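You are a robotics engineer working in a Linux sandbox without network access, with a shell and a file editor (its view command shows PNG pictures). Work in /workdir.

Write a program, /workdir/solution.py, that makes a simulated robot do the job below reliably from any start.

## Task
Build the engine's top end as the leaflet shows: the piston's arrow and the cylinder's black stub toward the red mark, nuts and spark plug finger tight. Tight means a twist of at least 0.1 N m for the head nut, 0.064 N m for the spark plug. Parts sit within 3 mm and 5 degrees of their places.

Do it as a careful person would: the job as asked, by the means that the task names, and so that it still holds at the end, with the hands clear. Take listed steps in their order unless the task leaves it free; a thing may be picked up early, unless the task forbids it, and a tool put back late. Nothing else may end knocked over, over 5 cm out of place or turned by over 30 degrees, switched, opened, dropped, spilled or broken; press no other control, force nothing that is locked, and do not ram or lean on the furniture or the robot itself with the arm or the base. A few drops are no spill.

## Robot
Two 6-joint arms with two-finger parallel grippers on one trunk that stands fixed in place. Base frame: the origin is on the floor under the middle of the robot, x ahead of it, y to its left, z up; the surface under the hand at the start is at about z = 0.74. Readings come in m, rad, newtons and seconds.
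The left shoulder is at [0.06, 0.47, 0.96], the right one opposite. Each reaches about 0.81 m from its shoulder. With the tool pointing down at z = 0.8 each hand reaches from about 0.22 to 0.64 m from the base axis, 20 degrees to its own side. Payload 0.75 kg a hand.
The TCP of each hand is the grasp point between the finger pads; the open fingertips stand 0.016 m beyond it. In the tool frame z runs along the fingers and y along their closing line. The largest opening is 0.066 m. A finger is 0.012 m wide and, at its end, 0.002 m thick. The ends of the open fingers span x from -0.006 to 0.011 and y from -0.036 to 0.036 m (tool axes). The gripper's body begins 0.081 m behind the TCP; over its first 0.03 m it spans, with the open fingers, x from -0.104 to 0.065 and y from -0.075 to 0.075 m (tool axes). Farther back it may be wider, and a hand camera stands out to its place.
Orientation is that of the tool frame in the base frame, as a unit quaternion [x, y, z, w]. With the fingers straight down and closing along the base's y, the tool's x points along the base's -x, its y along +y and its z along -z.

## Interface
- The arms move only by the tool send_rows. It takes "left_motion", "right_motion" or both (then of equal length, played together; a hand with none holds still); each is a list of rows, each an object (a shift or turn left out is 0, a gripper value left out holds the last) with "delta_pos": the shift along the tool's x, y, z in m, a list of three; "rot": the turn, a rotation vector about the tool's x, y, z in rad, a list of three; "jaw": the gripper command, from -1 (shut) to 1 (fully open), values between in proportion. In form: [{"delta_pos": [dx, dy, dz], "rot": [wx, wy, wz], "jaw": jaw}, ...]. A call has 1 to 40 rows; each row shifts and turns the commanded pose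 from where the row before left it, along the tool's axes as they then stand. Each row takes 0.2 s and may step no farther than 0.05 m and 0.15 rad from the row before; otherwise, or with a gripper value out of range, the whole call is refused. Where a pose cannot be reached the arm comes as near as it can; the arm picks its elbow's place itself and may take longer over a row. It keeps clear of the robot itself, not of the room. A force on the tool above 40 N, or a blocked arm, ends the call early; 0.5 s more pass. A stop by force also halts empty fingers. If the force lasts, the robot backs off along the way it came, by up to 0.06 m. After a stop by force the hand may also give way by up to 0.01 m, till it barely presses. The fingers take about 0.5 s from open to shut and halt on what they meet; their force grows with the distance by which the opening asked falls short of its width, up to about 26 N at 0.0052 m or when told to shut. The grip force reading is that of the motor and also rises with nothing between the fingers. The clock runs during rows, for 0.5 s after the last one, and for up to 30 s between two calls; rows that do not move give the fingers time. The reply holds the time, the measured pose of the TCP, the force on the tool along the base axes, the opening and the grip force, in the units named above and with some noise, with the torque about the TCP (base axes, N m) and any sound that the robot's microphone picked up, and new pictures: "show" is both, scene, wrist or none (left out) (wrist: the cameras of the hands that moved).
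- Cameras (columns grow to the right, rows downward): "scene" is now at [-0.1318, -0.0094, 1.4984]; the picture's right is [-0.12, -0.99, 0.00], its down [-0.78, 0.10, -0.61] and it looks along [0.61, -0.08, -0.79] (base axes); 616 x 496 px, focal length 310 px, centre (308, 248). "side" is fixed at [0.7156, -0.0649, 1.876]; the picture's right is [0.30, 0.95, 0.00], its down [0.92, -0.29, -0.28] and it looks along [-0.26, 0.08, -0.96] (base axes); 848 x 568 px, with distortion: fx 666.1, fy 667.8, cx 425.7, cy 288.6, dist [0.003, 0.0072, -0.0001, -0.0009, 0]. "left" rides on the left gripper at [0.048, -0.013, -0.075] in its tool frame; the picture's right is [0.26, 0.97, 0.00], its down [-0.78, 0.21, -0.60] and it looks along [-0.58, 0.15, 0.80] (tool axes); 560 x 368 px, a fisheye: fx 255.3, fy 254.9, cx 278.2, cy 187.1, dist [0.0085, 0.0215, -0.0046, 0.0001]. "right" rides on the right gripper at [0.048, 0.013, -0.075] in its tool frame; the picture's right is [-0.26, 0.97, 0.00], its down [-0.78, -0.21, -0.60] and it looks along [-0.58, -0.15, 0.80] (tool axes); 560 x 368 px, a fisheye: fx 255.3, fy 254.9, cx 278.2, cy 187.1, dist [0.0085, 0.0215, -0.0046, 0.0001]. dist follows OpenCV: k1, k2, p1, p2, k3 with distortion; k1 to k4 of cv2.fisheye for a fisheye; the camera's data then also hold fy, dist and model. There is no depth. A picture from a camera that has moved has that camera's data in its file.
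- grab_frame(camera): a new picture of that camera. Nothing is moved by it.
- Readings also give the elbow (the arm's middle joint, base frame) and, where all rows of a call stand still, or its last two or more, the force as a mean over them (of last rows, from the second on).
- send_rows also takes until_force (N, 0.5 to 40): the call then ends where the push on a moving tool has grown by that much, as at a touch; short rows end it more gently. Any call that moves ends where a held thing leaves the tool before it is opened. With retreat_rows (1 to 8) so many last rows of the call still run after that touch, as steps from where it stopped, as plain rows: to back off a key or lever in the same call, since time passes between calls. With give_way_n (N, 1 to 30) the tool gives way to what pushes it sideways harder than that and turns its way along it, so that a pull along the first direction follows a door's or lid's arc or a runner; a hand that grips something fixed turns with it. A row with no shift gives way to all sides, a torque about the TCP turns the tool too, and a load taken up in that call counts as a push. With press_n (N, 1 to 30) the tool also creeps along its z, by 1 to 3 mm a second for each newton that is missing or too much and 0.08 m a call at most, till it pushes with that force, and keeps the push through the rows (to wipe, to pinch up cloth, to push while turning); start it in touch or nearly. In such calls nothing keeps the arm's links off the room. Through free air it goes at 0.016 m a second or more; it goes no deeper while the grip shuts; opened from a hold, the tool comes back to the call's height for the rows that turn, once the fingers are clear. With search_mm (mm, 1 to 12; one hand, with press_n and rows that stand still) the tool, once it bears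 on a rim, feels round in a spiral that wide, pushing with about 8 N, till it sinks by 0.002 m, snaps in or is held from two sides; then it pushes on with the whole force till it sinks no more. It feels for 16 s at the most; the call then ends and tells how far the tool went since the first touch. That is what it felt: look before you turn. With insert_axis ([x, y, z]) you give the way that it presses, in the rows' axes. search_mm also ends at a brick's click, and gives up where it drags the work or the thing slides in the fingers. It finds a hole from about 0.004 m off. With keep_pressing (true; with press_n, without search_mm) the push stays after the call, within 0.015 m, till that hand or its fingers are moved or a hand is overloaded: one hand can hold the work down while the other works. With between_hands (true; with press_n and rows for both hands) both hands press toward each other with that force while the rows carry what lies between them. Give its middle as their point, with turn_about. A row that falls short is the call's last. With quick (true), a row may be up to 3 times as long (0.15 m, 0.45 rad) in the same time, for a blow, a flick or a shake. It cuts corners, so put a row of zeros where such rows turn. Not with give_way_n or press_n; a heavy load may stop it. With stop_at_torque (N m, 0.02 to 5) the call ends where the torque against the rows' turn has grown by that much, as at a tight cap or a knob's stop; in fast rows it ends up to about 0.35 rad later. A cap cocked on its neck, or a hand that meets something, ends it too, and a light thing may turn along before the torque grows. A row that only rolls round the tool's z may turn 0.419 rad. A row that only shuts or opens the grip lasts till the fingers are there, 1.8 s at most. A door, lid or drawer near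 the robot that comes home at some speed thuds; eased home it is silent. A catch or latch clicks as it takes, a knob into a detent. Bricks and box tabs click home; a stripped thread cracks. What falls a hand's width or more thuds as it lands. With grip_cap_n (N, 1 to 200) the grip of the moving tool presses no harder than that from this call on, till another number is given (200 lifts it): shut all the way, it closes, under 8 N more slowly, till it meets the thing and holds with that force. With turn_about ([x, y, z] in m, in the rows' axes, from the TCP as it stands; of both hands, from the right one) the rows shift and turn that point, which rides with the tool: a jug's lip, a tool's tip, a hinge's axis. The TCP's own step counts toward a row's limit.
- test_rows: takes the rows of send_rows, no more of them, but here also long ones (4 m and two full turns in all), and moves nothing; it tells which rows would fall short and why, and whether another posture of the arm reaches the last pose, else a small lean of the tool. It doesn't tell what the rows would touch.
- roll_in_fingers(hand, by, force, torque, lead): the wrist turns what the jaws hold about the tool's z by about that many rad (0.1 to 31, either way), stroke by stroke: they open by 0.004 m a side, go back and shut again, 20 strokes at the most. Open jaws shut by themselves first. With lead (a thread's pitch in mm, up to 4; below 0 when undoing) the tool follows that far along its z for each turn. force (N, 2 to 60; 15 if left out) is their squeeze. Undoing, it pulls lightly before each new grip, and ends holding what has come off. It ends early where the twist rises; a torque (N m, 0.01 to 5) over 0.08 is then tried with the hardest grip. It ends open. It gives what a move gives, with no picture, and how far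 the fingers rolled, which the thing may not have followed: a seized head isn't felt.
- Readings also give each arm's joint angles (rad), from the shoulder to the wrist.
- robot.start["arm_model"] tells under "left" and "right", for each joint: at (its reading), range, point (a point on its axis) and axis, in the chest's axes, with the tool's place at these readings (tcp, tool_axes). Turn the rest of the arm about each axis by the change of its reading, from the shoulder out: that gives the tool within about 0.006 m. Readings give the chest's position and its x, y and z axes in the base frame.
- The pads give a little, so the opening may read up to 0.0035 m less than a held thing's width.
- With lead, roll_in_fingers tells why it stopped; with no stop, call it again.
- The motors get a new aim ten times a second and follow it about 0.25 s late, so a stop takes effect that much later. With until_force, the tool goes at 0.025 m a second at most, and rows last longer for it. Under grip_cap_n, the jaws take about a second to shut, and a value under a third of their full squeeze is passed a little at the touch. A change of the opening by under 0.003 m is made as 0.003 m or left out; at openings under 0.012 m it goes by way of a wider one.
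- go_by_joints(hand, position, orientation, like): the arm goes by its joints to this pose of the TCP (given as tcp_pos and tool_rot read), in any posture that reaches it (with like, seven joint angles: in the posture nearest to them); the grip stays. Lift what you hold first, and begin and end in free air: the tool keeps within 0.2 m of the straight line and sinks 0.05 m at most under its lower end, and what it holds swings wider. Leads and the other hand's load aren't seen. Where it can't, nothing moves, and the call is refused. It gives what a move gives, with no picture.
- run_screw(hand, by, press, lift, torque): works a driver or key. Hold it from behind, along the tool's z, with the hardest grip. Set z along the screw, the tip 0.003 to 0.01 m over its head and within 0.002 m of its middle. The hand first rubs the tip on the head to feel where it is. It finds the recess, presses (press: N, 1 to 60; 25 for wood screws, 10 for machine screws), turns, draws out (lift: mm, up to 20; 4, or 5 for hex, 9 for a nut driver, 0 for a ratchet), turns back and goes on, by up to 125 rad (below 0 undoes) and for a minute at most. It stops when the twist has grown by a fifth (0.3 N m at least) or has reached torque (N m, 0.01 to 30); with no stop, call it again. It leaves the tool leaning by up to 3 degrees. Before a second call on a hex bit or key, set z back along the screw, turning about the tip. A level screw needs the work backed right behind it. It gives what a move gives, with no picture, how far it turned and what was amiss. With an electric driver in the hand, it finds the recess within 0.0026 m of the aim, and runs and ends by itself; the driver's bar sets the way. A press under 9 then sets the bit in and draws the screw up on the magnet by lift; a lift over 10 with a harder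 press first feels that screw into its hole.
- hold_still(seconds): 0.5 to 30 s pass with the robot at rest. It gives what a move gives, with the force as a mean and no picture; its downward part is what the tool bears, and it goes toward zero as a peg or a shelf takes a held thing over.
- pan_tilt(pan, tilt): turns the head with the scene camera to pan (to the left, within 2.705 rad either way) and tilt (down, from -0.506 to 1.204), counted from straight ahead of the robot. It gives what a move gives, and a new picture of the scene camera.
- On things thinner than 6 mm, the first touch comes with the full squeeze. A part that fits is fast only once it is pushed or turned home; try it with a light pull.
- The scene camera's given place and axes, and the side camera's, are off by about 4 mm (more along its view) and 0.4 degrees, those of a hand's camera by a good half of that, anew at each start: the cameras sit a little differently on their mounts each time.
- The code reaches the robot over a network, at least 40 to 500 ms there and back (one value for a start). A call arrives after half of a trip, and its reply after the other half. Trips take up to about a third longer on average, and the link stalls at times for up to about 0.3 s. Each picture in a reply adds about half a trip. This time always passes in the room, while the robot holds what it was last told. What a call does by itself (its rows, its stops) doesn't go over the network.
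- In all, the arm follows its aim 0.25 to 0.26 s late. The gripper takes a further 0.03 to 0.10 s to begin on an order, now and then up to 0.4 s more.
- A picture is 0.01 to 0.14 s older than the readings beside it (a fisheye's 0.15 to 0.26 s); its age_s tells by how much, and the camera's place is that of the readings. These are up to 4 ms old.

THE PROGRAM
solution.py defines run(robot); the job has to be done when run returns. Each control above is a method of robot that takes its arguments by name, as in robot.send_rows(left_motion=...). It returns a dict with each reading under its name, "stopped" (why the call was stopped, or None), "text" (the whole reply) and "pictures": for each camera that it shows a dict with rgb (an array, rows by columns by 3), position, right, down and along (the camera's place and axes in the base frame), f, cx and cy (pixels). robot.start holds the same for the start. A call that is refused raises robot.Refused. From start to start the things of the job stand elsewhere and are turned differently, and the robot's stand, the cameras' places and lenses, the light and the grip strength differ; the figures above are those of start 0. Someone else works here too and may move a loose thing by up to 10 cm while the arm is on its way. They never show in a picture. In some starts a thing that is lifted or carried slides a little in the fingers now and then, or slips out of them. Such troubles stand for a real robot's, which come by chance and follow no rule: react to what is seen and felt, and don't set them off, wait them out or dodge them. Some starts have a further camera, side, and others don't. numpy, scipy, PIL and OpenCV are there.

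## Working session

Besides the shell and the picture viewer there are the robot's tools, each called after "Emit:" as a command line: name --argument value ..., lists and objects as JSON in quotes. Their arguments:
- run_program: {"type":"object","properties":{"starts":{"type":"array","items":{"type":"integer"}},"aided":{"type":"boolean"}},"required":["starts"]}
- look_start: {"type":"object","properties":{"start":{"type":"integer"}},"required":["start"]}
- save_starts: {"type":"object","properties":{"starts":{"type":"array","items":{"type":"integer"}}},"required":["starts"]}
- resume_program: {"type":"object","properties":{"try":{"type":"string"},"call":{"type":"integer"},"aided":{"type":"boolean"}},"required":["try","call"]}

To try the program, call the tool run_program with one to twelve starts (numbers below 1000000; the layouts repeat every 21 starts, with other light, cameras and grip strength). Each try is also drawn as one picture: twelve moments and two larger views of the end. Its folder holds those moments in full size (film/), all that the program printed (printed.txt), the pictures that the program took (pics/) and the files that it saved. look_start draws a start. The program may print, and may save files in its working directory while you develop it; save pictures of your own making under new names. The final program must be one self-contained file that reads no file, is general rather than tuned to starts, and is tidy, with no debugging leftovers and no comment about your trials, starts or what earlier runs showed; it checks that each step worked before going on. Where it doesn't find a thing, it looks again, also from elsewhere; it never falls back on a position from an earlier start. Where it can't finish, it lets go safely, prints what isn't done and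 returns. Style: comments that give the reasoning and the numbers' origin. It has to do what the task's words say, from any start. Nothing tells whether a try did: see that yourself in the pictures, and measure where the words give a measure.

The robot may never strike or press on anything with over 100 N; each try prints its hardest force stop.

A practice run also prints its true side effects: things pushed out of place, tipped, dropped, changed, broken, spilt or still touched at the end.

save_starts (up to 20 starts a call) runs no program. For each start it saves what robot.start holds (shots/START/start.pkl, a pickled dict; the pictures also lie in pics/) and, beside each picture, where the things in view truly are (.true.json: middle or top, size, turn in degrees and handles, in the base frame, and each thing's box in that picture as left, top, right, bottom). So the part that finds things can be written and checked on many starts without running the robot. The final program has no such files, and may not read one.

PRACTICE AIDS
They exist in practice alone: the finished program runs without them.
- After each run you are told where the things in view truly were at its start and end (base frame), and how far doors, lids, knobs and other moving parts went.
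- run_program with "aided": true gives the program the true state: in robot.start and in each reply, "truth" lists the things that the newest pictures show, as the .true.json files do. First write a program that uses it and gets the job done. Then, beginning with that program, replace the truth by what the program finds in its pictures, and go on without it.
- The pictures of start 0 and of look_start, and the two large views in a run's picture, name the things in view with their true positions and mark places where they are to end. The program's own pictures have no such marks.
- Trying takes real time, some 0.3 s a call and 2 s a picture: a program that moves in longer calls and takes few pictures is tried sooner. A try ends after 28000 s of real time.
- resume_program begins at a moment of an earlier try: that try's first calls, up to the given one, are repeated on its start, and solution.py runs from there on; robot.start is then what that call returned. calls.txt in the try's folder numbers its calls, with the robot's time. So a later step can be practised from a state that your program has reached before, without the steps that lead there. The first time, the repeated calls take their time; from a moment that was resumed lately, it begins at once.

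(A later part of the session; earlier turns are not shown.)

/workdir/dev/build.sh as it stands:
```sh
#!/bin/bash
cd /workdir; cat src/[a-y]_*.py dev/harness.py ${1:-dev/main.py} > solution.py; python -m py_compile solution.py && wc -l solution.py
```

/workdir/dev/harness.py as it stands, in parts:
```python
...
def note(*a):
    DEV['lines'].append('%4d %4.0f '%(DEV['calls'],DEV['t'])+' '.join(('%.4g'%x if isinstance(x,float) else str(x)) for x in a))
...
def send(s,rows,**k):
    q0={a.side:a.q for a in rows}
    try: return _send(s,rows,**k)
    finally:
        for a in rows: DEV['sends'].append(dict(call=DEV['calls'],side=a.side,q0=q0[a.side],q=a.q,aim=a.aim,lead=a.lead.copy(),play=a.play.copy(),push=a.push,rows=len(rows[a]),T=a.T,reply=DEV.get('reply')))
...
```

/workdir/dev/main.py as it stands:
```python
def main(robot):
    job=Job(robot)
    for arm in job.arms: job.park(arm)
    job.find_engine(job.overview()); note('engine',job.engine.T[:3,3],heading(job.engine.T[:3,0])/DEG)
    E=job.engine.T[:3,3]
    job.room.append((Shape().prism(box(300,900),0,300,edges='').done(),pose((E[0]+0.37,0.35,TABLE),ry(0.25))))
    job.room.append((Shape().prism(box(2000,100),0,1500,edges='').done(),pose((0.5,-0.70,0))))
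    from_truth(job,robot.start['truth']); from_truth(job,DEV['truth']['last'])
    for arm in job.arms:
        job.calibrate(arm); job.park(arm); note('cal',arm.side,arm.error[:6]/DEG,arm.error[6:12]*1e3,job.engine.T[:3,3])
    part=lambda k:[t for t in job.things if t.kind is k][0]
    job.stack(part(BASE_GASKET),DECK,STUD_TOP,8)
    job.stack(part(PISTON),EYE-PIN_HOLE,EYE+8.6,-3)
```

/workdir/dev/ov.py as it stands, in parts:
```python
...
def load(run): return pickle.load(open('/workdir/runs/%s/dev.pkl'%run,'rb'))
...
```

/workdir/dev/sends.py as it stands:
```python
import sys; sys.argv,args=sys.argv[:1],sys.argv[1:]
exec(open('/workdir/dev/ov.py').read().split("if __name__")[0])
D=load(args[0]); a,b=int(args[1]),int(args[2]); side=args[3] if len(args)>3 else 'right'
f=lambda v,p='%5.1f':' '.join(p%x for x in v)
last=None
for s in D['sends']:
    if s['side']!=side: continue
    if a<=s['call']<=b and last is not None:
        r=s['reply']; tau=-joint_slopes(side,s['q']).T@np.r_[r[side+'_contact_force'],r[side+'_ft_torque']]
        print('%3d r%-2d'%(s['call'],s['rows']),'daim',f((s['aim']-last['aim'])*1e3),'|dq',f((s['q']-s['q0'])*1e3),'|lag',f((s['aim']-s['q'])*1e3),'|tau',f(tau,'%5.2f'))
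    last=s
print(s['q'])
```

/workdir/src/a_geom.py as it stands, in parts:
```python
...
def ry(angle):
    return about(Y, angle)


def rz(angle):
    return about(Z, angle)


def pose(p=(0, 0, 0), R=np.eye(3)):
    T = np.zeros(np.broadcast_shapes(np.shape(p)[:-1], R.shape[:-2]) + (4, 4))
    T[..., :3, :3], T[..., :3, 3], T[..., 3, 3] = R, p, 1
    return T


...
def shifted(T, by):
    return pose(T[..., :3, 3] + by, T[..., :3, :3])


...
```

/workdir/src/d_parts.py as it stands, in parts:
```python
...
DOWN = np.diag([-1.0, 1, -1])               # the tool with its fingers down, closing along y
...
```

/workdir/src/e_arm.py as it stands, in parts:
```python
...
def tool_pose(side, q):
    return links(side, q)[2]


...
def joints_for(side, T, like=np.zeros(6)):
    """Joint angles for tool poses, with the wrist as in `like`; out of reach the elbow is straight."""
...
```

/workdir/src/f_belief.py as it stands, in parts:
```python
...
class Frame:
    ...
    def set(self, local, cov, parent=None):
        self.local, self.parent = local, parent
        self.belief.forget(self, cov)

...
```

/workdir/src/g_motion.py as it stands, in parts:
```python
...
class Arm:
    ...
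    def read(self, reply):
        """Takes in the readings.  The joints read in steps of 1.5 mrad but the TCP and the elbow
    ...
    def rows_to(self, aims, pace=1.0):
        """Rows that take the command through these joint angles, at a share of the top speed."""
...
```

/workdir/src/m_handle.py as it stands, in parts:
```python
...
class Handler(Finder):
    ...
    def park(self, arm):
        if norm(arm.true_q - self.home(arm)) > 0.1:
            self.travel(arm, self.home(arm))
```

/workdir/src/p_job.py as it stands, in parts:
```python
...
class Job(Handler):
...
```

```bash
cd /workdir; cat dev/tau2.py dev/tau3.py; sed -n 1,12p runs/006_start13/calls.txt; ls runs/006_start13 | head -20; python - <<'EOF'
exec(open('/workdir/dev/ov.py').read().split("if __name__")[0])
D=load('006_start13')
print(D['sends'][170]['reply'])
EOF
```

```text
exec(open('/workdir/dev/base.py').read())
sys.path.insert(0,'dev'); import kin
def jac(h,q):
    p,R=kin.fk(h,q); J=[]
    for j in range(6):
        p1,R1=kin.fk(h,q+1e-6*np.eye(6)[j]); J.append(np.r_[p1-p,turn_of(R1@R.T)]*1e6)
    return np.array(J).T
L=log('004_start0'); h='right'; q0=None
np.set_printoptions(formatter={'float':lambda x:'%5.1f'%x})
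for n,k,r,c in L[2:30]:
    q=kin.q_of(r,h); qs=kin.ik(h,np.array(r[h+'_tcp_pos']),Rotation.from_quat(r[h+'_tool_rot']).as_matrix()); qc=kin.ik(h,*c[h])
    q0=qc if q0 is None else q0; J=jac(h,q)
    print((qc-q0)*1e3,(qs-q0)*1e3,(q-qs)*1e3,(J[:3,:3].T@r[h+'_contact_force'])*10,(J[3:,3:].T@r[h+'_ft_torque'])*100)
exec(open('/workdir/dev/tau2.py').read().split("L=log")[0])
h='right'
np.set_printoptions(formatter={'float':lambda x:'%5.1f'%x})
L=log('005_start13')
k0=[i for i,e in enumerate(L) if e[1].get('right_motion')==[{}]][0]
q0=None
for n,k,r,c in L[k0-1:k0+27]:
    q=kin.q_of(r,h); p=np.array(r[h+'_tcp_pos']); R=Rotation.from_quat(r[h+'_tool_rot']).as_matrix(); qc=kin.ik(h,*c[h])
    q0=qc if q0 is None else q0; J=jac(h,q)
    print((qc-q0)*1e3,(q-q0)*1e3,(p-c[h][0])*1e3,turn_of(R@c[h][1].T)*1e3,(J[:3,:3].T@r[h+'_contact_force'])*10,(J[3:,3:].T@r[h+'_ft_torque'])*100,r['t'])
1 2.9 s send_rows
2 4.8 s send_rows
3 5.0 s grab_frame
4 8.8 s send_rows
5 9.7 s send_rows
6 13.6 s send_rows
7 14.5 s send_rows
8 21.0 s send_rows
9 21.9 s send_rows
10 27.0 s send_rows
11 27.8 s send_rows
12 31.3 s send_rows
calls.txt
dev.pkl
film
film.png
notes.txt
pics
printed.txt
solution.py
{'stopped': None, 't': 275.2, 'left_tcp_pos': [0.3601, 0.4244, 1.0242], 'left_tool_rot': [0.006, 0.986, -0.017, 0.165], 'left_contact_force': [2.8, -0.2, -0.7], 'left_mean force': [3.47, -0.23, -0.27], 'left_ft_torque': [-0.03, -0.03, -0.03], 'left_grip_width': 0.0497, 'left_gripper_force': 0.1, 'left_joint angles': [0.162, -0.387, 0.0, 2.115, -0.019, 1.08, 0.155], 'left_elbow': [0.0029, 0.4791, 1.2601], 'right_tcp_pos': [0.288, -0.05, 0.7744], 'right_tool_rot': [0.992, 0.103, -0.068, 0.006], 'right_contact_force': [-5.4, -11.9, 4.5], 'right_mean force': [-6.82, -11.84, 4.9], 'right_ft_torque': [0.29, -0.02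, -0.06], 'right_grip_width': 0.0346, 'right_gripper_force': 21.5, 'right_joint angles': [1.031, 0.744, 0.0, 1.422, 0.113, 1.07, -2.379], 'right_elbow': [0.1868, -0.258, 1.1411], "right joints allow a turn about the tool's z of": [5.411, -0.698], 'chest position': [0.0001, 0.0, 0.96], 'chest axes': [[1.0, 0.0, 0.0], [0.0, 1.0, 0.0], [0.0, 0.0, 1.0]], 'head pan, tilt': [-0.164, 0.956], 'truth': [{'name': 'piston', 'centre': [0.293, -0.06, 0.757], 'size': [0.036, 0.036, 0.034], 'yaw': 16.0, 'tilt': 0, 'foot_top_z': [0.74, 0.774]}, {'name': 'wrist pin', 'centre': [0.405, 0.183, 0.766], 'size': [0.01, 0.01, 0.032], 'yaw': -95.0, 'tilt': 90, 'foot_top_z': [0.761, 0.771]}, {'name': 'green base gasket', 'centre': [0.464, -0.045, 0.833], 'size': [0.08, 0.058, 0.002], 'yaw': 90.0, 'tilt': 0, 'foot_top_z': [0.832, 0.834]}, {'name': 'finned cylinder', 'centre': [0.319, 0.034, 0.767], 'size': [0.09, 0.058, 0.054], 'yaw': 99.0, 'tilt': 0, 'foot_top_z': [0.74, 0.794]}, {'name': 'copper head gasket', 'centre': [0.468, -0.221, 0.763], 'size': [0.08, 0.058, 0.002], 'yaw': -80.0, 'tilt': 0, 'foot_top_z': [0.762, 0.763]}, {'name': 'cylinder head', 'centre': [0.31, -0.155, 0.751], 'size': [0.08, 0.058, 0.022], 'yaw': 102.0, 'tilt': 0, 'foot_top_z': [0.74, 0.762]}, {'name': 'head nut', 'centre': [0.369, -0.267, 0.748], 'size': [0.017, 0.015, 0.016], 'yaw': -37.0, 'tilt': 0, 'foot_top_z': [0.74, 0.756]}, {'name': 'head nut', 'centre': [0.374, -0.166, 0.748], 'size': [0.017, 0.015, 0.016], 'yaw': 30.0, 'tilt': 0, 'foot_top_z': [0.74, 0.756]}, {'name': 'head nut', 'centre': [0.465, -0.419, 0.748], 'size': [0.017, 0.015, 0.016], 'yaw': 0.0, 'tilt': 90, 'foot_top_z': [0.736, 0.759]}, {'name': 'head nut', 'centre': [0.287, -0.466, 0.748], 'size': [0.017, 0.015, 0.016], 'yaw': 121.0, 'tilt': 0, 'foot_top_z':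 [0.74, 0.756]}, {'name': 'spark plug', 'centre': [0.592, -0.402, 0.748], 'size': [0.016, 0.018, 0.063], 'yaw': -66.0, 'tilt': 95, 'foot_top_z': [0.733, 0.762]}, {'name': 'head parts board', 'centre': [0.532, -0.27, 0.753], 'size': [0.23, 0.21, 0.026], 'yaw': -80.0, 'tilt': 0, 'foot_top_z': [0.74, 0.766]}, {'name': 'piston parts board', 'centre': [0.462, 0.238, 0.752], 'size': [0.23, 0.21, 0.024], 'yaw': -95.0, 'tilt': 0, 'foot_top_z': [0.74, 0.763]}, {'name': 'top end leaflet', 'centre': [0.705, 0.114, 0.873], 'size': [0.42, 0.193, 0.265], 'yaw': -86.0, 'tilt': 0, 'foot_top_z': [0.74, 1.005]}]}
```

```bash
cd /workdir; sed -i "s/tau=-joint_slopes(side,s\['q'\]).T@np.r_\[r\[side+'_contact_force'\],r\[side+'_ft_torque'\]\]/J=joint_slopes(side,s['q']); tau=-np.r_[J[:3,:3].T@r.get(side+'_mean force',r[side+'_contact_force']),J[3:,3:].T@r[side+'_ft_torque']]/" dev/sends.py; python dev/sends.py 006_start13 64 108; python dev/sends.py 006_start13 173 193
```

```text
 64 r1  daim  16.5   2.5  -2.7   1.5  -6.7  -9.9 |dq  11.4   1.8   0.1   1.5  -6.8  -3.5 |lag   4.4   7.4  -1.6   8.7  -5.8  -7.0 |tau -1.20  1.04 -2.57  0.12 -0.21  0.06
 65 r1  daim   0.0   0.0   0.0   3.4  12.2  -2.1 |dq   3.4   1.0  -1.1   1.5   0.8  -4.0 |lag   1.0   6.4  -0.5  10.6   5.6  -5.1 |tau -0.24  1.04 -1.07  0.11  0.37  0.03
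 66 r2  daim -12.0 -25.1  11.3   0.0   3.4  10.1 |dq  -7.5   0.4   4.2   7.0   4.0  -2.4 |lag  -3.6 -19.1   6.6   3.6   5.0   7.5 |tau  0.86 -0.52  2.84  0.15  0.34  0.13
 67 r3  daim  14.5  40.7   6.4  20.6 -19.9 -36.8 |dq   7.8  17.0   5.9  19.0  -6.9 -25.8 |lag   3.1   4.6   7.1   5.2  -8.0  -3.4 |tau  0.36  2.60  0.95  0.12 -0.36  0.05
 68 r2  daim   0.0 -30.3   0.0 -22.5  -9.3  20.1 |dq   3.3   0.4   0.9 -15.3 -15.9  12.1 |lag  -0.2 -26.0   6.1  -1.9  -1.4   4.6 |tau  1.76 -1.71  1.48 -0.10 -0.37 -0.06
 69 r1  daim   0.0  -8.5   0.0 -13.0  -1.8   8.1 |dq  -0.3  -0.6  -0.1 -10.2   0.1   4.1 |lag   0.1 -34.0   6.2  -4.7  -3.3   8.7 |tau  2.12 -2.56  2.19 -0.10 -0.21 -0.02
 70 r1  daim   0.0  -7.1   0.0  -2.5  -1.9   4.7 |dq  -0.1  -9.1   0.7  -5.9  -3.7  10.6 |lag   0.2 -32.0   5.5  -1.2  -1.5   2.7 |tau  2.59 -2.46  2.25 -0.10 -0.37 -0.07
 71 r1  daim   0.0   0.0   4.0  14.4   0.0 -15.5 |dq   0.2  -0.3   0.1  -0.9   0.0   1.6 |lag   0.0 -31.7   9.5  14.0  -1.5 -14.4 |tau  2.57 -2.63  1.07 -0.11 -0.38 -0.08
 72 r1  daim   0.0   0.0   3.8   9.7  -1.0  -8.7 |dq   0.4   0.0   0.1  12.1  -0.1 -15.8 |lag  -0.4 -31.7  13.1  11.6  -2.4  -7.4 |tau  2.88 -1.63  3.15  0.16 -0.38  0.09
 73 r1  daim   0.0   0.0   5.6   0.0  -4.1  11.5 |dq  -0.5  -0.8   9.9   8.3  -3.1   5.1 |lag   0.2 -30.9   8.7   3.4  -3.4  -0.9 |tau  2.64 -2.35  2.90 -0.09 -0.34 -0.04
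 74 r1  daim   0.0   0.0   0.0   0.0   0.0   0.0 |dq   0.2  -0.4   0.8  -3.2  -1.4   3.3 |lag  -0.0 -30.5   8.0   6.5  -2.0  -4.2 |tau  2.89 -2.14  2.91 -0.12 -0.34 -0.10
 75 r1  daim   0.0   0.0   0.0  10.8  -4.4 -16.6 |dq   0.4  -1.6   1.1   8.7  -0.3 -11.9 |lag  -0.4 -28.9   6.9   8.6  -6.1  -8.9 |tau  0.31 -2.18  0.25  0.11 -0.01  0.05
 76 r2  daim   0.0   0.0   0.0 -14.4  -5.1  -2.6 |dq  -0.1  -0.6   0.4  -7.2  -3.3  -5.0 |lag  -0.3 -28.3   6.5   1.3  -7.9  -6.5 |tau  1.43 -1.65  1.77 -0.16 -0.42 -0.14
 77 r2  daim   0.0  32.5   0.0  13.8  -1.3  -0.3 |dq  -0.1   0.2   1.4  10.0  -5.0  -7.1 |lag  -0.2   4.1   5.2   5.1  -4.2   0.3 |tau  0.04  2.61  0.93  0.15 -0.10  0.09
 78 r1  daim   0.0   0.0   6.7   3.6   0.0  -7.5 |dq  -0.3   2.0   6.3   7.6  -0.5 -10.6 |lag   0.1   2.1   5.5   1.2  -3.8   3.3 |tau  0.92  2.84  2.93  0.12 -0.42  0.06
 79 r2  daim   0.0 -35.9   0.0   3.2  -1.5   9.8 |dq   0.2  -1.1   0.9  -3.0  -1.2  13.9 |lag  -0.1 -32.7   4.6   7.4  -4.1  -0.7 |tau  0.87 -3.34 -0.47 -0.05  0.02 -0.01
 80 r1  daim   0.0  -1.9   0.0   7.2  -1.1  -9.9 |dq  -0.0  -1.9   0.8   8.7  -2.9  -4.7 |lag  -0.1 -32.6   3.9   5.8  -2.3  -5.9 |tau  2.59 -1.88  2.60  0.14 -0.36  0.08
 81 r2  daim   0.0   0.0   0.0   0.0  13.2  -6.8 |dq   0.2  -2.9  -0.5  -0.3   2.3  -4.5 |lag  -0.3 -29.7   4.4   6.1   8.5  -8.2 |tau  2.32 -2.74  2.18 -0.05  0.22 -0.04
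 82 r1  daim   0.0   0.0   0.0   0.0   0.0   0.0 |dq   0.1  -0.4   0.4   0.2   0.2  -0.0 |lag  -0.4 -29.3   4.0   5.9   8.3  -8.1 |tau  2.02 -2.54  2.24 -0.01  0.21 -0.02
 83 r3  daim  -9.5  53.8 -25.5  -9.0  23.0  -6.5 |dq  -6.3  18.6 -14.7  -5.6  24.8 -16.3 |lag  -3.6   5.9  -6.8   2.5   6.5   1.7 |tau -2.85  0.10 -3.90  0.12  0.36  0.07
 84 r3  daim   7.5   8.7  15.6  16.1 -15.9 -16.0 |dq   0.7   5.9   1.0  12.6  -4.3  -9.3 |lag   3.2   8.7   7.8   5.9  -5.2  -5.0 |tau  0.94  3.02  2.64  0.10 -0.34  0.04
 85 r2  daim   0.0   3.9   1.8   4.7  -2.0  -7.0 |dq   1.2   3.3   5.1   6.3  -7.1 -12.5 |lag   2.0   9.2   4.5   4.4  -0.1   0.5 |tau  1.81  3.23  2.92  0.15 -0.35  0.09
 86 r2  daim  -7.6   5.3   2.3   6.5  -0.1  -9.6 |dq  -1.6   7.0   0.1   4.0   1.0  -4.7 |lag  -4.0   7.5   6.7   6.9  -1.3  -4.4 |tau -0.81  2.85  1.88  0.11 -0.23  0.04
 87 r2  daim   0.4   6.0   2.4   7.4  -5.6 -10.8 |dq   0.4   5.9   0.2   8.6  -0.9  -9.3 |lag  -3.9   7.6   8.9   5.6  -5.9  -5.8 |tau  0.72  3.39  2.58  0.13 -0.35  0.05
 88 r2  daim   0.0   4.2   1.6   5.1  -2.0  -7.4 |dq  -0.6   4.3   1.3   4.9  -1.3  -7.0 |lag  -3.3   7.5   9.3   5.7  -6.6  -6.3 |tau  0.47  4.28  3.04  0.11 -0.34  0.03
 89 r2  daim   0.6   4.1   1.5   4.9  -1.9  -7.1 |dq   0.7   2.8   2.5   4.8  -3.0  -6.8 |lag  -3.4   8.9   8.3   5.9  -5.5  -6.6 |tau  0.75  3.57  2.47  0.12 -0.37  0.05
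 90 r2  daim  -0.1   3.5   1.2   4.1  -1.6  -6.0 |dq  -0.3   2.7   1.0   4.2  -0.3  -5.2 |lag  -3.2   9.7   8.5   5.9  -6.8  -7.5 |tau  0.42  3.85  2.61  0.10 -0.36  0.04
 91 r2  daim   0.2   8.8   2.5  -1.3  -1.9  -4.2 |dq  -0.5  10.9   4.5   3.1  -5.6 -10.3 |lag  -2.5   7.7   6.6   1.5  -3.1  -1.3 |tau  0.33  2.63  2.36  0.11 -0.35  0.03
 92 r2  daim   6.3  10.6   3.3  18.2  -5.5 -23.2 |dq   2.9  11.1   2.1  13.8  -8.7 -22.2 |lag   0.9   7.1   7.8   5.8   0.2  -2.4 |tau  1.02  3.13  2.52  0.16 -0.38  0.11
 93 r2  daim  -7.6   9.1   2.3  13.2  -4.0 -17.5 |dq  -2.7  11.8   1.4   7.8   0.0 -15.5 |lag  -3.9   4.4   8.7  11.2  -3.8  -4.4 |tau -0.48  2.69  1.72  0.13  0.35  0.05
 94 r2  daim   0.5  11.1   2.4  13.8  -4.2 -19.1 |dq  -0.2   6.2   3.1  18.4  -2.8 -16.7 |lag  -3.3   9.2   8.0   6.7  -5.3  -6.7 |tau  0.19  3.53  2.55  0.08 -0.39  0.02
 95 r2  daim   7.0   4.5   0.9   5.7  -1.6  -7.7 |dq   1.8   4.0   1.9   7.1  -5.9 -11.7 |lag   2.0   9.7   7.0   5.3  -1.0  -2.7 |tau  1.60  3.75  2.48  0.09 -0.33  0.02
 96 r2  daim  -7.5   4.5   0.8   5.2   0.2  -7.3 |dq  -1.1   9.4  -0.4   4.6   0.8  -4.9 |lag  -4.4   4.8   8.1   5.9  -1.6  -5.0 |tau -0.41  2.53  1.48  0.12 -0.29  0.05
 97 r2  daim  -0.0   8.9   1.4   9.9  -4.6 -13.9 |dq   0.0   6.6   2.6  12.6  -1.4 -14.6 |lag  -4.5   7.1   6.9   3.1  -4.7  -4.4 |tau  0.37  2.73  2.42  0.14 -0.37  0.08
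 98 r2  daim  -0.1   6.4   0.9   6.9  -1.9  -9.7 |dq   0.2   6.8   0.2   7.5  -2.5 -10.6 |lag  -4.8   6.6   7.6   2.6  -4.2  -3.5 |tau  0.17  3.20  2.69  0.09 -0.37  0.02
 99 r2  daim  -0.3   6.4   0.7   6.8  -1.9  -9.6 |dq  -0.7   4.6   1.5   6.9  -0.8  -8.4 |lag  -4.3   8.4   6.9   2.5  -5.2  -4.6 |tau  0.64  3.35  2.45  0.09 -0.40  0.06
100 r2  daim   0.4   4.7   0.5   5.0  -1.3  -7.0 |dq   0.4   7.2   0.5   7.6  -1.5 -10.4 |lag  -4.3   5.9   6.9  -0.2  -5.0  -1.2 |tau  0.26  3.23  2.74  0.09 -0.36  0.03
101 r2  daim   0.0   7.0   0.6   7.3  -1.9 -10.3 |dq  -0.3   7.9   0.7   8.6  -2.6 -12.4 |lag  -4.0   5.1   6.8  -1.4  -4.3   0.9 |tau  0.56  2.93  2.21  0.13 -0.34  0.07
102 r2  daim   0.3   7.9   0.5   8.1  -2.1 -11.4 |dq  -0.0  10.1   1.2  10.0  -2.6 -11.9 |lag  -3.6   2.9   6.1  -3.3  -3.7   1.3 |tau  0.06  2.84  1.33  0.14 -0.37  0.08
103 r2  daim   0.3  10.7   0.4  10.8  -2.6 -15.2 |dq   0.0   9.5   0.1  10.2  -2.1 -13.9 |lag  -3.3   4.1   6.4  -2.6  -4.2   0.1 |tau  0.07  2.81  1.37  0.12 -0.37  0.09
104 r1  daim   0.3   2.3   0.1  -2.9  -0.5   2.2 |dq   0.0   0.4   0.2  -6.0  -1.7   5.5 |lag  -3.1   6.0   6.3   0.4  -3.0  -3.3 |tau -0.38  2.18  0.40 -0.04 -0.20 -0.06
105 r1  daim   0.2   0.0   0.0  -0.2  -0.0  -5.3 |dq   0.1   0.1  -0.1  -0.4  -0.1   1.5 |lag  -2.9   5.9   6.4   0.7  -2.9 -10.1 |tau -0.50  2.48  0.61 -0.06 -0.09 -0.09
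106 r1  daim   0.2   6.4   1.6  -3.5  -1.5   0.0 |dq  -0.0   0.2   0.2   1.8  -0.2  -1.9 |lag  -2.7  12.1   7.8  -4.7  -4.2  -8.2 |tau -0.45  4.13  1.01 -0.07 -0.20 -0.11
107 r1  daim   0.2   6.4   1.6  -3.8  -1.4  -0.0 |dq  -0.1   0.2   0.1  -0.4  -0.1   7.0 |lag  -2.3  18.3   9.4  -8.2  -5.5 -15.2 |tau  0.46  4.90  2.34 -0.04 -0.60 -0.15
108 r1  daim   5.8   6.4   1.6  -3.8  -1.3   0.0 |dq   0.1   0.4  -0.9  -1.9  -0.4   5.2 |lag   3.4  24.3  11.9 -10.0  -6.3 -20.3 |tau -1.01  6.21  0.31 -0.28 -0.12 -0.31
[-0.798  0.569  1.778  1.065 -0.422 -0.791]
173 r2  daim   0.0 -35.2  20.5   0.9   0.0  -1.4 |dq   0.3  -2.5  25.3   1.1  -7.6  -0.9 |lag  -4.0 -49.0  21.3   4.3  -9.2  -1.1 |tau  0.70  3.13  7.22  0.13 -0.01 -0.02
174 r3  daim  -0.8 -34.4  34.6  -5.5 -42.7   1.5 |dq  -0.5 -28.5  31.5  -2.3 -33.1   1.0 |lag  -4.3 -54.9  24.3   1.1 -18.8  -0.6 |tau -0.24 -5.09 -3.09 -0.13  0.36  0.03
175 r2  daim   0.0  -4.9   0.0  -4.5  27.2   0.2 |dq  -1.0 -11.1   9.9  -2.2  14.7   0.4 |lag  -3.2 -48.7  14.4  -1.1  -6.2  -0.8 |tau -0.66 -3.26 -0.69 -0.06  0.39 -0.02
176 r9  daim   0.3  32.6 181.1   8.8 -196.5 -31.8 |dq  -0.3  -5.0 170.8  -0.2 -187.2 -25.3 |lag  -2.6 -11.1  24.8   7.8 -15.5  -7.2 |tau  0.23  3.19  3.34  0.11 -0.34  0.02
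177 r1  daim   0.0   0.0   7.3   4.5   0.0   0.0 |dq  -0.1   0.8   9.8   6.8  -3.5  -2.0 |lag  -2.5 -11.9  22.2   5.5 -12.1  -5.3 |tau -0.05  2.46  3.23  0.15 -0.24 -0.01
178 r2  daim  -3.5 -38.2   1.5   0.0   0.0   0.0 |dq  -1.7  -6.9  11.4   0.6  -6.3  -2.0 |lag  -4.3 -43.1  12.3   4.9  -5.7  -3.3 |tau  0.91  1.77  6.90  0.01 -0.36 -0.03
179 r1  daim   0.0  -0.8   0.0   1.8 -12.2   0.0 |dq  -0.2  -1.0  -6.6  -0.0  -1.4   0.5 |lag  -4.1 -42.9  18.9   6.7 -16.5  -3.8 |tau -0.36 -4.65 -3.85  0.08  0.36  0.02
180 r1  daim   0.0   0.0  -0.7   2.4   0.0   0.0 |dq  -0.2  -0.2   2.2   6.8  -4.3  -3.7 |lag  -3.9 -42.6  16.1   2.3 -12.2  -0.1 |tau  0.39  2.03  6.99  0.11 -0.38 -0.00
181 r1  daim   0.0  -1.5   8.0 -11.0   0.0   2.9 |dq   0.1  -4.3  17.2  -8.5  -8.0   3.7 |lag  -4.0 -39.9   6.9  -0.1  -4.2  -1.0 |tau  0.32  2.03  7.16 -0.12 -0.29  0.02
182 r1  daim   0.0  -1.8   0.0   7.7   0.0  -7.8 |dq  -0.4  -1.0   0.5   5.0   0.1 -10.6 |lag  -3.5 -40.7   6.4   2.6  -4.4   1.8 |tau -0.29 -0.19  3.56  0.17 -0.09  0.00
183 r1  daim   0.0   0.0   0.0   0.0   0.0   0.0 |dq  -0.6  -1.4   1.2   2.1  -0.5  -0.4 |lag  -2.9 -39.3   5.2   0.5  -3.9   2.1 |tau -0.17 -0.70  3.20  0.13 -0.08  0.00
184 r3  daim   8.4  54.8 -21.1  -7.9  10.5  13.1 |dq   2.9  19.0 -23.4  -5.8  12.7  14.3 |lag   2.6  -3.5   7.5  -1.5  -6.1   1.0 |tau  0.38 -3.81 -7.26 -0.08  0.34  0.01
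185 r3  daim  -0.2   1.9  15.1   0.3 -22.4  -4.0 |dq   2.8   4.0   0.6   2.1 -21.1   1.3 |lag  -0.5  -5.7  22.1  -3.4  -7.4  -4.3 |tau  0.81  8.15  8.59  0.04 -0.63  0.01
186 r4  daim  -6.9 -36.0   4.5   0.1   5.6  -0.8 |dq  -2.2 -12.4  20.2  -3.0  -5.0  -6.5 |lag  -5.2 -29.4   6.3  -0.3   3.2   1.4 |tau  0.28  3.75  7.87  0.05 -0.39 -0.04
187 r3  daim   0.0  43.4  -5.5  -0.8   2.5   2.6 |dq  -0.3   3.3  -5.6  -0.7   5.2   7.1 |lag  -4.9  10.7   6.4  -0.4   0.4  -3.0 |tau -1.23  3.86  1.12  0.04 -0.04  0.04
188 r2  daim  -0.6   6.8   7.9   2.1  -0.2  -2.5 |dq  -0.2   0.5  -0.4   1.3  -0.0  -1.9 |lag  -5.2  16.9  14.7   0.4   0.3  -3.7 |tau -0.01  9.79  8.09 -0.17 -0.54 -0.06
189 r2  daim  -0.3   6.7   2.0  -1.4   0.2  -0.1 |dq  -0.9   3.1  -5.3   0.6   5.2  -0.2 |lag  -4.7  20.6  21.9  -1.6  -4.6  -3.5 |tau  0.04  8.65  5.58 -0.05 -0.43 -0.03
190 r3  daim   0.5   6.8   2.1  -3.6 -11.1  -0.1 |dq  -0.5   3.9   2.0  -4.4 -11.9   0.2 |lag  -3.7  23.4  22.0  -0.8  -3.9  -3.8 |tau  0.24 10.76  8.45 -0.23 -0.58 -0.09
191 r2  daim   7.5 -11.7   3.1   5.3   2.1  -1.1 |dq  -0.7  -3.4   6.2   1.8  -3.4   0.1 |lag   4.5  15.0  18.9   2.7   1.7  -5.0 |tau  1.00 10.94 10.31  0.02 -0.56 -0.05
192 r2  daim   0.0   6.6   1.4  -0.9   0.9   0.0 |dq   0.3   0.8   0.5  -0.6  -0.2  -0.4 |lag   4.1  20.9  19.8   2.4   2.7  -4.5 |tau  1.15 11.46 10.11 -0.19 -0.53 -0.06
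193 r2  daim  -0.0   7.0   3.1  -0.8  -1.1  -0.2 |dq   0.1   2.5   0.3   1.2  -0.4  -1.4 |lag   4.1  25.3  22.6   0.4   2.0  -3.3 |tau  1.01 11.53  8.67 -0.16 -0.45 -0.04
[-0.798  0.569  1.778  1.065 -0.422 -0.791]
```

```bash
cd /workdir; python - <<'EOF'
exec(open('/workdir/dev/ov.py').read().split("if __name__")[0])
D=load('006_start13')
for s in D['sends']:
    r=s['reply']; k="right joints allow a turn about the tool's z of"
    if s['side']=='right' and k in r and (s['call']<75 or 150<s['call']<190): print(s['call'],r[k],'%.4f'%(-(r[k][0]+r[k][1])/2),'q %.4f aim %.4f'%(s['q'][5],s['aim'][5]),r[k][0]-r[k][1])
print(set(k for s in D['sends'] for k in s['reply']))
EOF
```

```text
2 [2.793, -3.142] 0.1745 q 0.1958 aim 0.2096 5.9350000000000005
13 [2.967, -3.142] 0.0875 q 0.0790 aim 0.0709 6.109
14 [2.967, -3.142] 0.0875 q 0.0797 aim 0.0709 6.109
15 [4.712, -1.396] -1.6580 q -1.6577 aim -1.6654 6.108
16 [4.712, -1.396] -1.6580 q -1.6648 aim -1.6654 6.108
17 [5.236, -0.698] -2.2690 q -2.2001 aim -2.2062 5.933999999999999
18 [5.236, -0.698] -2.2690 q -2.2042 aim -2.2062 5.933999999999999
19 [1.222, -4.712] 1.7450 q 1.7371 aim 1.7450 5.933999999999999
20 [1.222, -4.712] 1.7450 q 1.7373 aim 1.7450 5.933999999999999
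21 [2.618, -3.316] 0.3490 q 0.3052 aim 0.2926 5.933999999999999
47 [2.618, -3.316] 0.3490 q 0.3041 aim 0.2926 5.933999999999999
48 [4.712, -1.222] -1.7450 q -1.7084 aim -1.7069 5.933999999999999
49 [4.712, -1.222] -1.7450 q -1.6962 aim -1.6911 5.933999999999999
50 [4.712, -1.222] -1.7450 q -1.6957 aim -1.6911 5.933999999999999
51 [4.712, -1.222] -1.7450 q -1.7207 aim -1.7282 5.933999999999999
52 [4.712, -1.222] -1.7450 q -1.7069 aim -1.7108 5.933999999999999
53 [4.712, -1.222] -1.7450 q -1.7095 aim -1.7108 5.933999999999999
54 [4.712, -1.222] -1.7450 q -1.7257 aim -1.7328 5.933999999999999
55 [4.712, -1.222] -1.7450 q -1.7309 aim -1.7265 5.933999999999999
56 [4.712, -1.222] -1.7450 q -1.7225 aim -1.7190 5.933999999999999
57 [4.712, -1.222] -1.7450 q -1.7227 aim -1.7190 5.933999999999999
58 [4.712, -1.222] -1.7450 q -1.7225 aim -1.7190 5.933999999999999
61 [4.538, -1.396] -1.5710 q -1.6176 aim -1.6179 5.934
63 [4.538, -1.396] -1.5710 q -1.6174 aim -1.6179 5.934
64 [4.538, -1.396] -1.5710 q -1.6208 aim -1.6278 5.934
65 [4.538, -1.396] -1.5710 q -1.6248 aim -1.6299 5.934
66 [4.538, -1.396] -1.5710 q -1.6273 aim -1.6198 5.934
67 [4.712, -1.396] -1.6580 q -1.6531 aim -1.6565 6.108
68 [4.712, -1.396] -1.6580 q -1.6410 aim -1.6364 6.108
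69 [4.538, -1.396] -1.5710 q -1.6370 aim -1.6283 5.934
70 [4.538, -1.396] -1.5710 q -1.6263 aim -1.6236 5.934
71 [4.712, -1.396] -1.6580 q -1.6247 aim -1.6391 6.108
72 [4.712, -1.396] -1.6580 q -1.6405 aim -1.6478 6.108
73 [4.712, -1.396] -1.6580 q -1.6354 aim -1.6363 6.108
74 [4.712, -1.396] -1.6580 q -1.6321 aim -1.6363 6.108
151 [0.349, -5.585] 2.6180 q 2.5645 aim 2.5691 5.934
152 [0.349, -5.585] 2.6180 q 2.5690 aim 2.5691 5.934
153 [0.349, -5.585] 2.6180 q 2.5713 aim 2.5691 5.934
154 [5.411, -0.524] -2.4435 q -2.3844 aim -2.3849 5.935
155 [5.411, -0.524] -2.4435 q -2.3844 aim -2.3849 5.935
156 [5.411, -0.698] -2.3565 q -2.3802 aim -2.3732 6.109
157 [5.411, -0.698] -2.3565 q -2.3804 aim -2.3732 6.109
158 [5.411, -0.524] -2.4435 q -2.3841 aim -2.3935 5.935
159 [5.411, -0.698] -2.3565 q -2.3751 aim -2.3728 6.109
160 [5.411, -0.524] -2.4435 q -2.3877 aim -2.3875 5.935
161 [5.411, -0.698] -2.3565 q -2.3819 aim -2.3767 6.109
162 [5.411, -0.698] -2.3565 q -2.3789 aim -2.3767 6.109
163 [5.411, -0.524] -2.4435 q -2.3749 aim -2.3844 5.935
164 [5.411, -0.524] -2.4435 q -2.3858 aim -2.3918 5.935
165 [5.411, -0.698] -2.3565 q -2.3839 aim -2.3806 6.109
166 [5.411, -0.698] -2.3565 q -2.3785 aim -2.3806 6.109
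167 [5.411, -0.698] -2.3565 q -2.3782 aim -2.3806 6.109
168 [5.411, -0.698] -2.3565 q -2.3644 aim -2.3693 6.109
169 [5.411, -0.698] -2.3565 q -2.3694 aim -2.3703 6.109
170 [3.665, -2.269] -0.6980 q -0.7032 aim -0.7032 5.934
172 [3.665, -2.269] -0.6980 q -0.7026 aim -0.7032 5.934
173 [3.665, -2.269] -0.6980 q -0.7035 aim -0.7046 5.934
174 [3.665, -2.269] -0.6980 q -0.7025 aim -0.7031 5.934
175 [3.665, -2.269] -0.6980 q -0.7021 aim -0.7029 5.934
176 [3.665, -2.269] -0.6980 q -0.7275 aim -0.7347 5.934
177 [3.665, -2.269] -0.6980 q -0.7294 aim -0.7347 5.934
178 [3.665, -2.269] -0.6980 q -0.7314 aim -0.7347 5.934
179 [3.665, -2.269] -0.6980 q -0.7309 aim -0.7347 5.934
180 [3.665, -2.269] -0.6980 q -0.7346 aim -0.7347 5.934
181 [3.665, -2.269] -0.6980 q -0.7308 aim -0.7318 5.934
182 [3.665, -2.269] -0.6980 q -0.7414 aim -0.7396 5.934
183 [3.665, -2.269] -0.6980 q -0.7418 aim -0.7396 5.934
184 [3.665, -2.269] -0.6980 q -0.7275 aim -0.7265 5.934
185 [3.665, -2.269] -0.6980 q -0.7262 aim -0.7305 5.934
186 [3.665, -2.269] -0.6980 q -0.7327 aim -0.7313 5.934
187 [3.665, -2.269] -0.6980 q -0.7256 aim -0.7286 5.934
188 [3.665, -2.269] -0.6980 q -0.7275 aim -0.7312 5.934
189 [3.665, -2.269] -0.6980 q -0.7277 aim -0.7312 5.934
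{'right_ft_torque', 'right_joint angles', "left joints allow a turn about the tool's z of", 'left_contact_force', 'left_mean force', 'right_tool_rot', 'truth', 'left_grip_width', 'left_elbow', 'right_elbow', 'left_tool_rot', 'right_mean force', 'right_contact_force', 'right_gripper_force', 'chest position', 'head pan, tilt', 'chest axes', 't', 'left_tcp_pos', "right joints allow a turn about the tool's z of", 'left_joint angles', 'left_gripper_force', 'stopped', 'right_tcp_pos', 'left_ft_torque', 'right_grip_width'}
```

```bash
cd /workdir; cat > dev/m_resp.py <<'EOF'
def main(robot):
    job=Job(robot); arm=job.right
    job.park(job.left)
    P=pose((0.46,-0.06,0.99),rz(0.8)@ry(-0.45)@DOWN)
    q0=joints_for('right',P); note(q0)
    job.send({arm:arm.rows_to([q0])+[{}]*3})
    def go(d): job.send({arm:arm.rows_to([arm.aim+d])+[{}]*3})
    for j in (2,4,1,3,0,5):
        e=np.eye(6)[j]; size={1:8e-3,2:5e-3}.get(j,4e-3)
        note('joint',j)
        for s in [1]*8+[-1]*14+[1]*6: go(e*size*s)
    note('cart')
    for d in ([0,0,-1.5e-3],[1.5e-3,0,0]):
        for s in [1]*14+[-1]*20+[1]*6:
            go(joints_for('right',shifted(tool_pose('right',arm.aim),np.array(d)*s))-arm.aim)
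EOF
dev/build.sh dev/m_resp.py
```

```text
1657 solution.py
```

Emit:
run_program --starts '[13,0]'

```text
start 13: the program ran to its end; ended at 373 s after 250 calls; force stops 0; side effects: none; picture: runs/007_start13/film.png
truly, at the start (base frame, m): piston middle [0.537, 0.071, 0.757], turned 78.0 degrees; wrist pin middle [0.405, 0.183, 0.766], turned -95.0 degrees; green base gasket middle [0.412, 0.303, 0.763], turned -95.0 degrees; finned cylinder middle [0.318, 0.032, 0.767], turned 98.0 degrees; copper head gasket middle [0.468, -0.221, 0.763], turned -80.0 degrees; cylinder head middle [0.31, -0.155, 0.751], turned 102.0 degrees; head nut middle [0.369, -0.267, 0.748], turned -37.0 degrees; head nut middle [0.374, -0.166, 0.748], turned 30.0 degrees; head nut middle [0.465, -0.419, 0.748], turned 0.0 degrees; head nut middle [0.287, -0.466, 0.748], turned 121.0 degrees; spark plug middle [0.592, -0.402, 0.748], turned -66.0 degrees; head parts board middle [0.532, -0.27, 0.753], turned -80.0 degrees; piston parts board middle [0.462, 0.238, 0.752], turned -95.0 degrees
truly, at the end (base frame, m): piston middle [0.537, 0.071, 0.757], turned 78.0 degrees; wrist pin middle [0.405, 0.183, 0.766], turned -95.0 degrees; green base gasket middle [0.412, 0.303, 0.763], turned -95.0 degrees; finned cylinder middle [0.318, 0.032, 0.767], turned 98.0 degrees; copper head gasket middle [0.468, -0.221, 0.763], turned -80.0 degrees; cylinder head middle [0.31, -0.155, 0.751], turned 102.0 degrees; head nut middle [0.369, -0.267, 0.748], turned -37.0 degrees; head nut middle [0.374, -0.166, 0.748], turned 30.0 degrees; head nut middle [0.465, -0.419, 0.748], turned 0.0 degrees; head nut middle [0.287, -0.466, 0.748], turned 121.0 degrees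; spark plug middle [0.592, -0.402, 0.748], turned -66.0 degrees; head parts board middle [0.532, -0.27, 0.753], turned -80.0 degrees; top end leaflet middle [0.705, 0.114, 0.873], turned -86.0 degrees; piston parts board middle [0.462, 0.238, 0.752], turned -95.0 degrees
 250  373 END cpu 1.507

start 0: the program ran to its end; ended at 350 s after 250 calls; force stops 0; side effects: none; picture: runs/007_start0/film.png
truly, at the start (base frame, m): piston middle [0.623, 0.086, 0.757], turned 2.0 degrees; wrist pin middle [0.37, 0.187, 0.766], turned -89.0 degrees; green base gasket middle [0.365, 0.307, 0.763], turned -89.0 degrees; finned cylinder middle [0.565, 0.273, 0.772], turned -53.0 degrees; copper head gasket middle [0.481, -0.289, 0.763], turned -67.0 degrees; cylinder head middle [0.56, -0.207, 0.761], turned -33.0 degrees; head nut middle [0.322, -0.069, 0.748], turned 29.0 degrees; head nut middle [0.682, -0.305, 0.748], turned -70.0 degrees; head nut middle [0.417, 0.0, 0.756], turned 157.0 degrees; head nut middle [0.474, -0.446, 0.748], turned -158.0 degrees; spark plug middle [0.291, -0.333, 0.748], turned -49.0 degrees; piston parts board middle [0.421, 0.248, 0.752], turned -89.0 degrees; head parts board middle [0.555, -0.322, 0.753], turned -67.0 degrees
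truly, at the end (base frame, m): piston middle [0.623, 0.086, 0.757], turned 2.0 degrees; wrist pin middle [0.37, 0.187, 0.766], turned -89.0 degrees; green base gasket middle [0.365, 0.307, 0.763], turned -89.0 degrees; finned cylinder middle [0.565, 0.273, 0.772], turned -53.0 degrees; copper head gasket middle [0.481, -0.289, 0.763], turned -67.0 degrees; cylinder head middle [0.56, -0.207, 0.761], turned -33.0 degrees; head nut middle [0.322, -0.069, 0.748], turned 29.0 degrees; head nut middle [0.682, -0.305, 0.748], turned -70.0 degrees; head nut middle [0.417, 0.0, 0.756], turned 157.0 degrees; head nut middle [0.474, -0.446, 0.748], turned -158.0 degrees; spark plug middle [0.291, -0.333, 0.748], turned -49.0 degrees; piston parts board middle [0.421, 0.248, 0.752], turned -89.0 degrees; head parts board middle [0.555, -0.322, 0.753], turned -67.0 degrees; top end leaflet middle [0.793, 0.208, 0.873], turned -83.0 degrees
 250  350 END cpu 1.483
```

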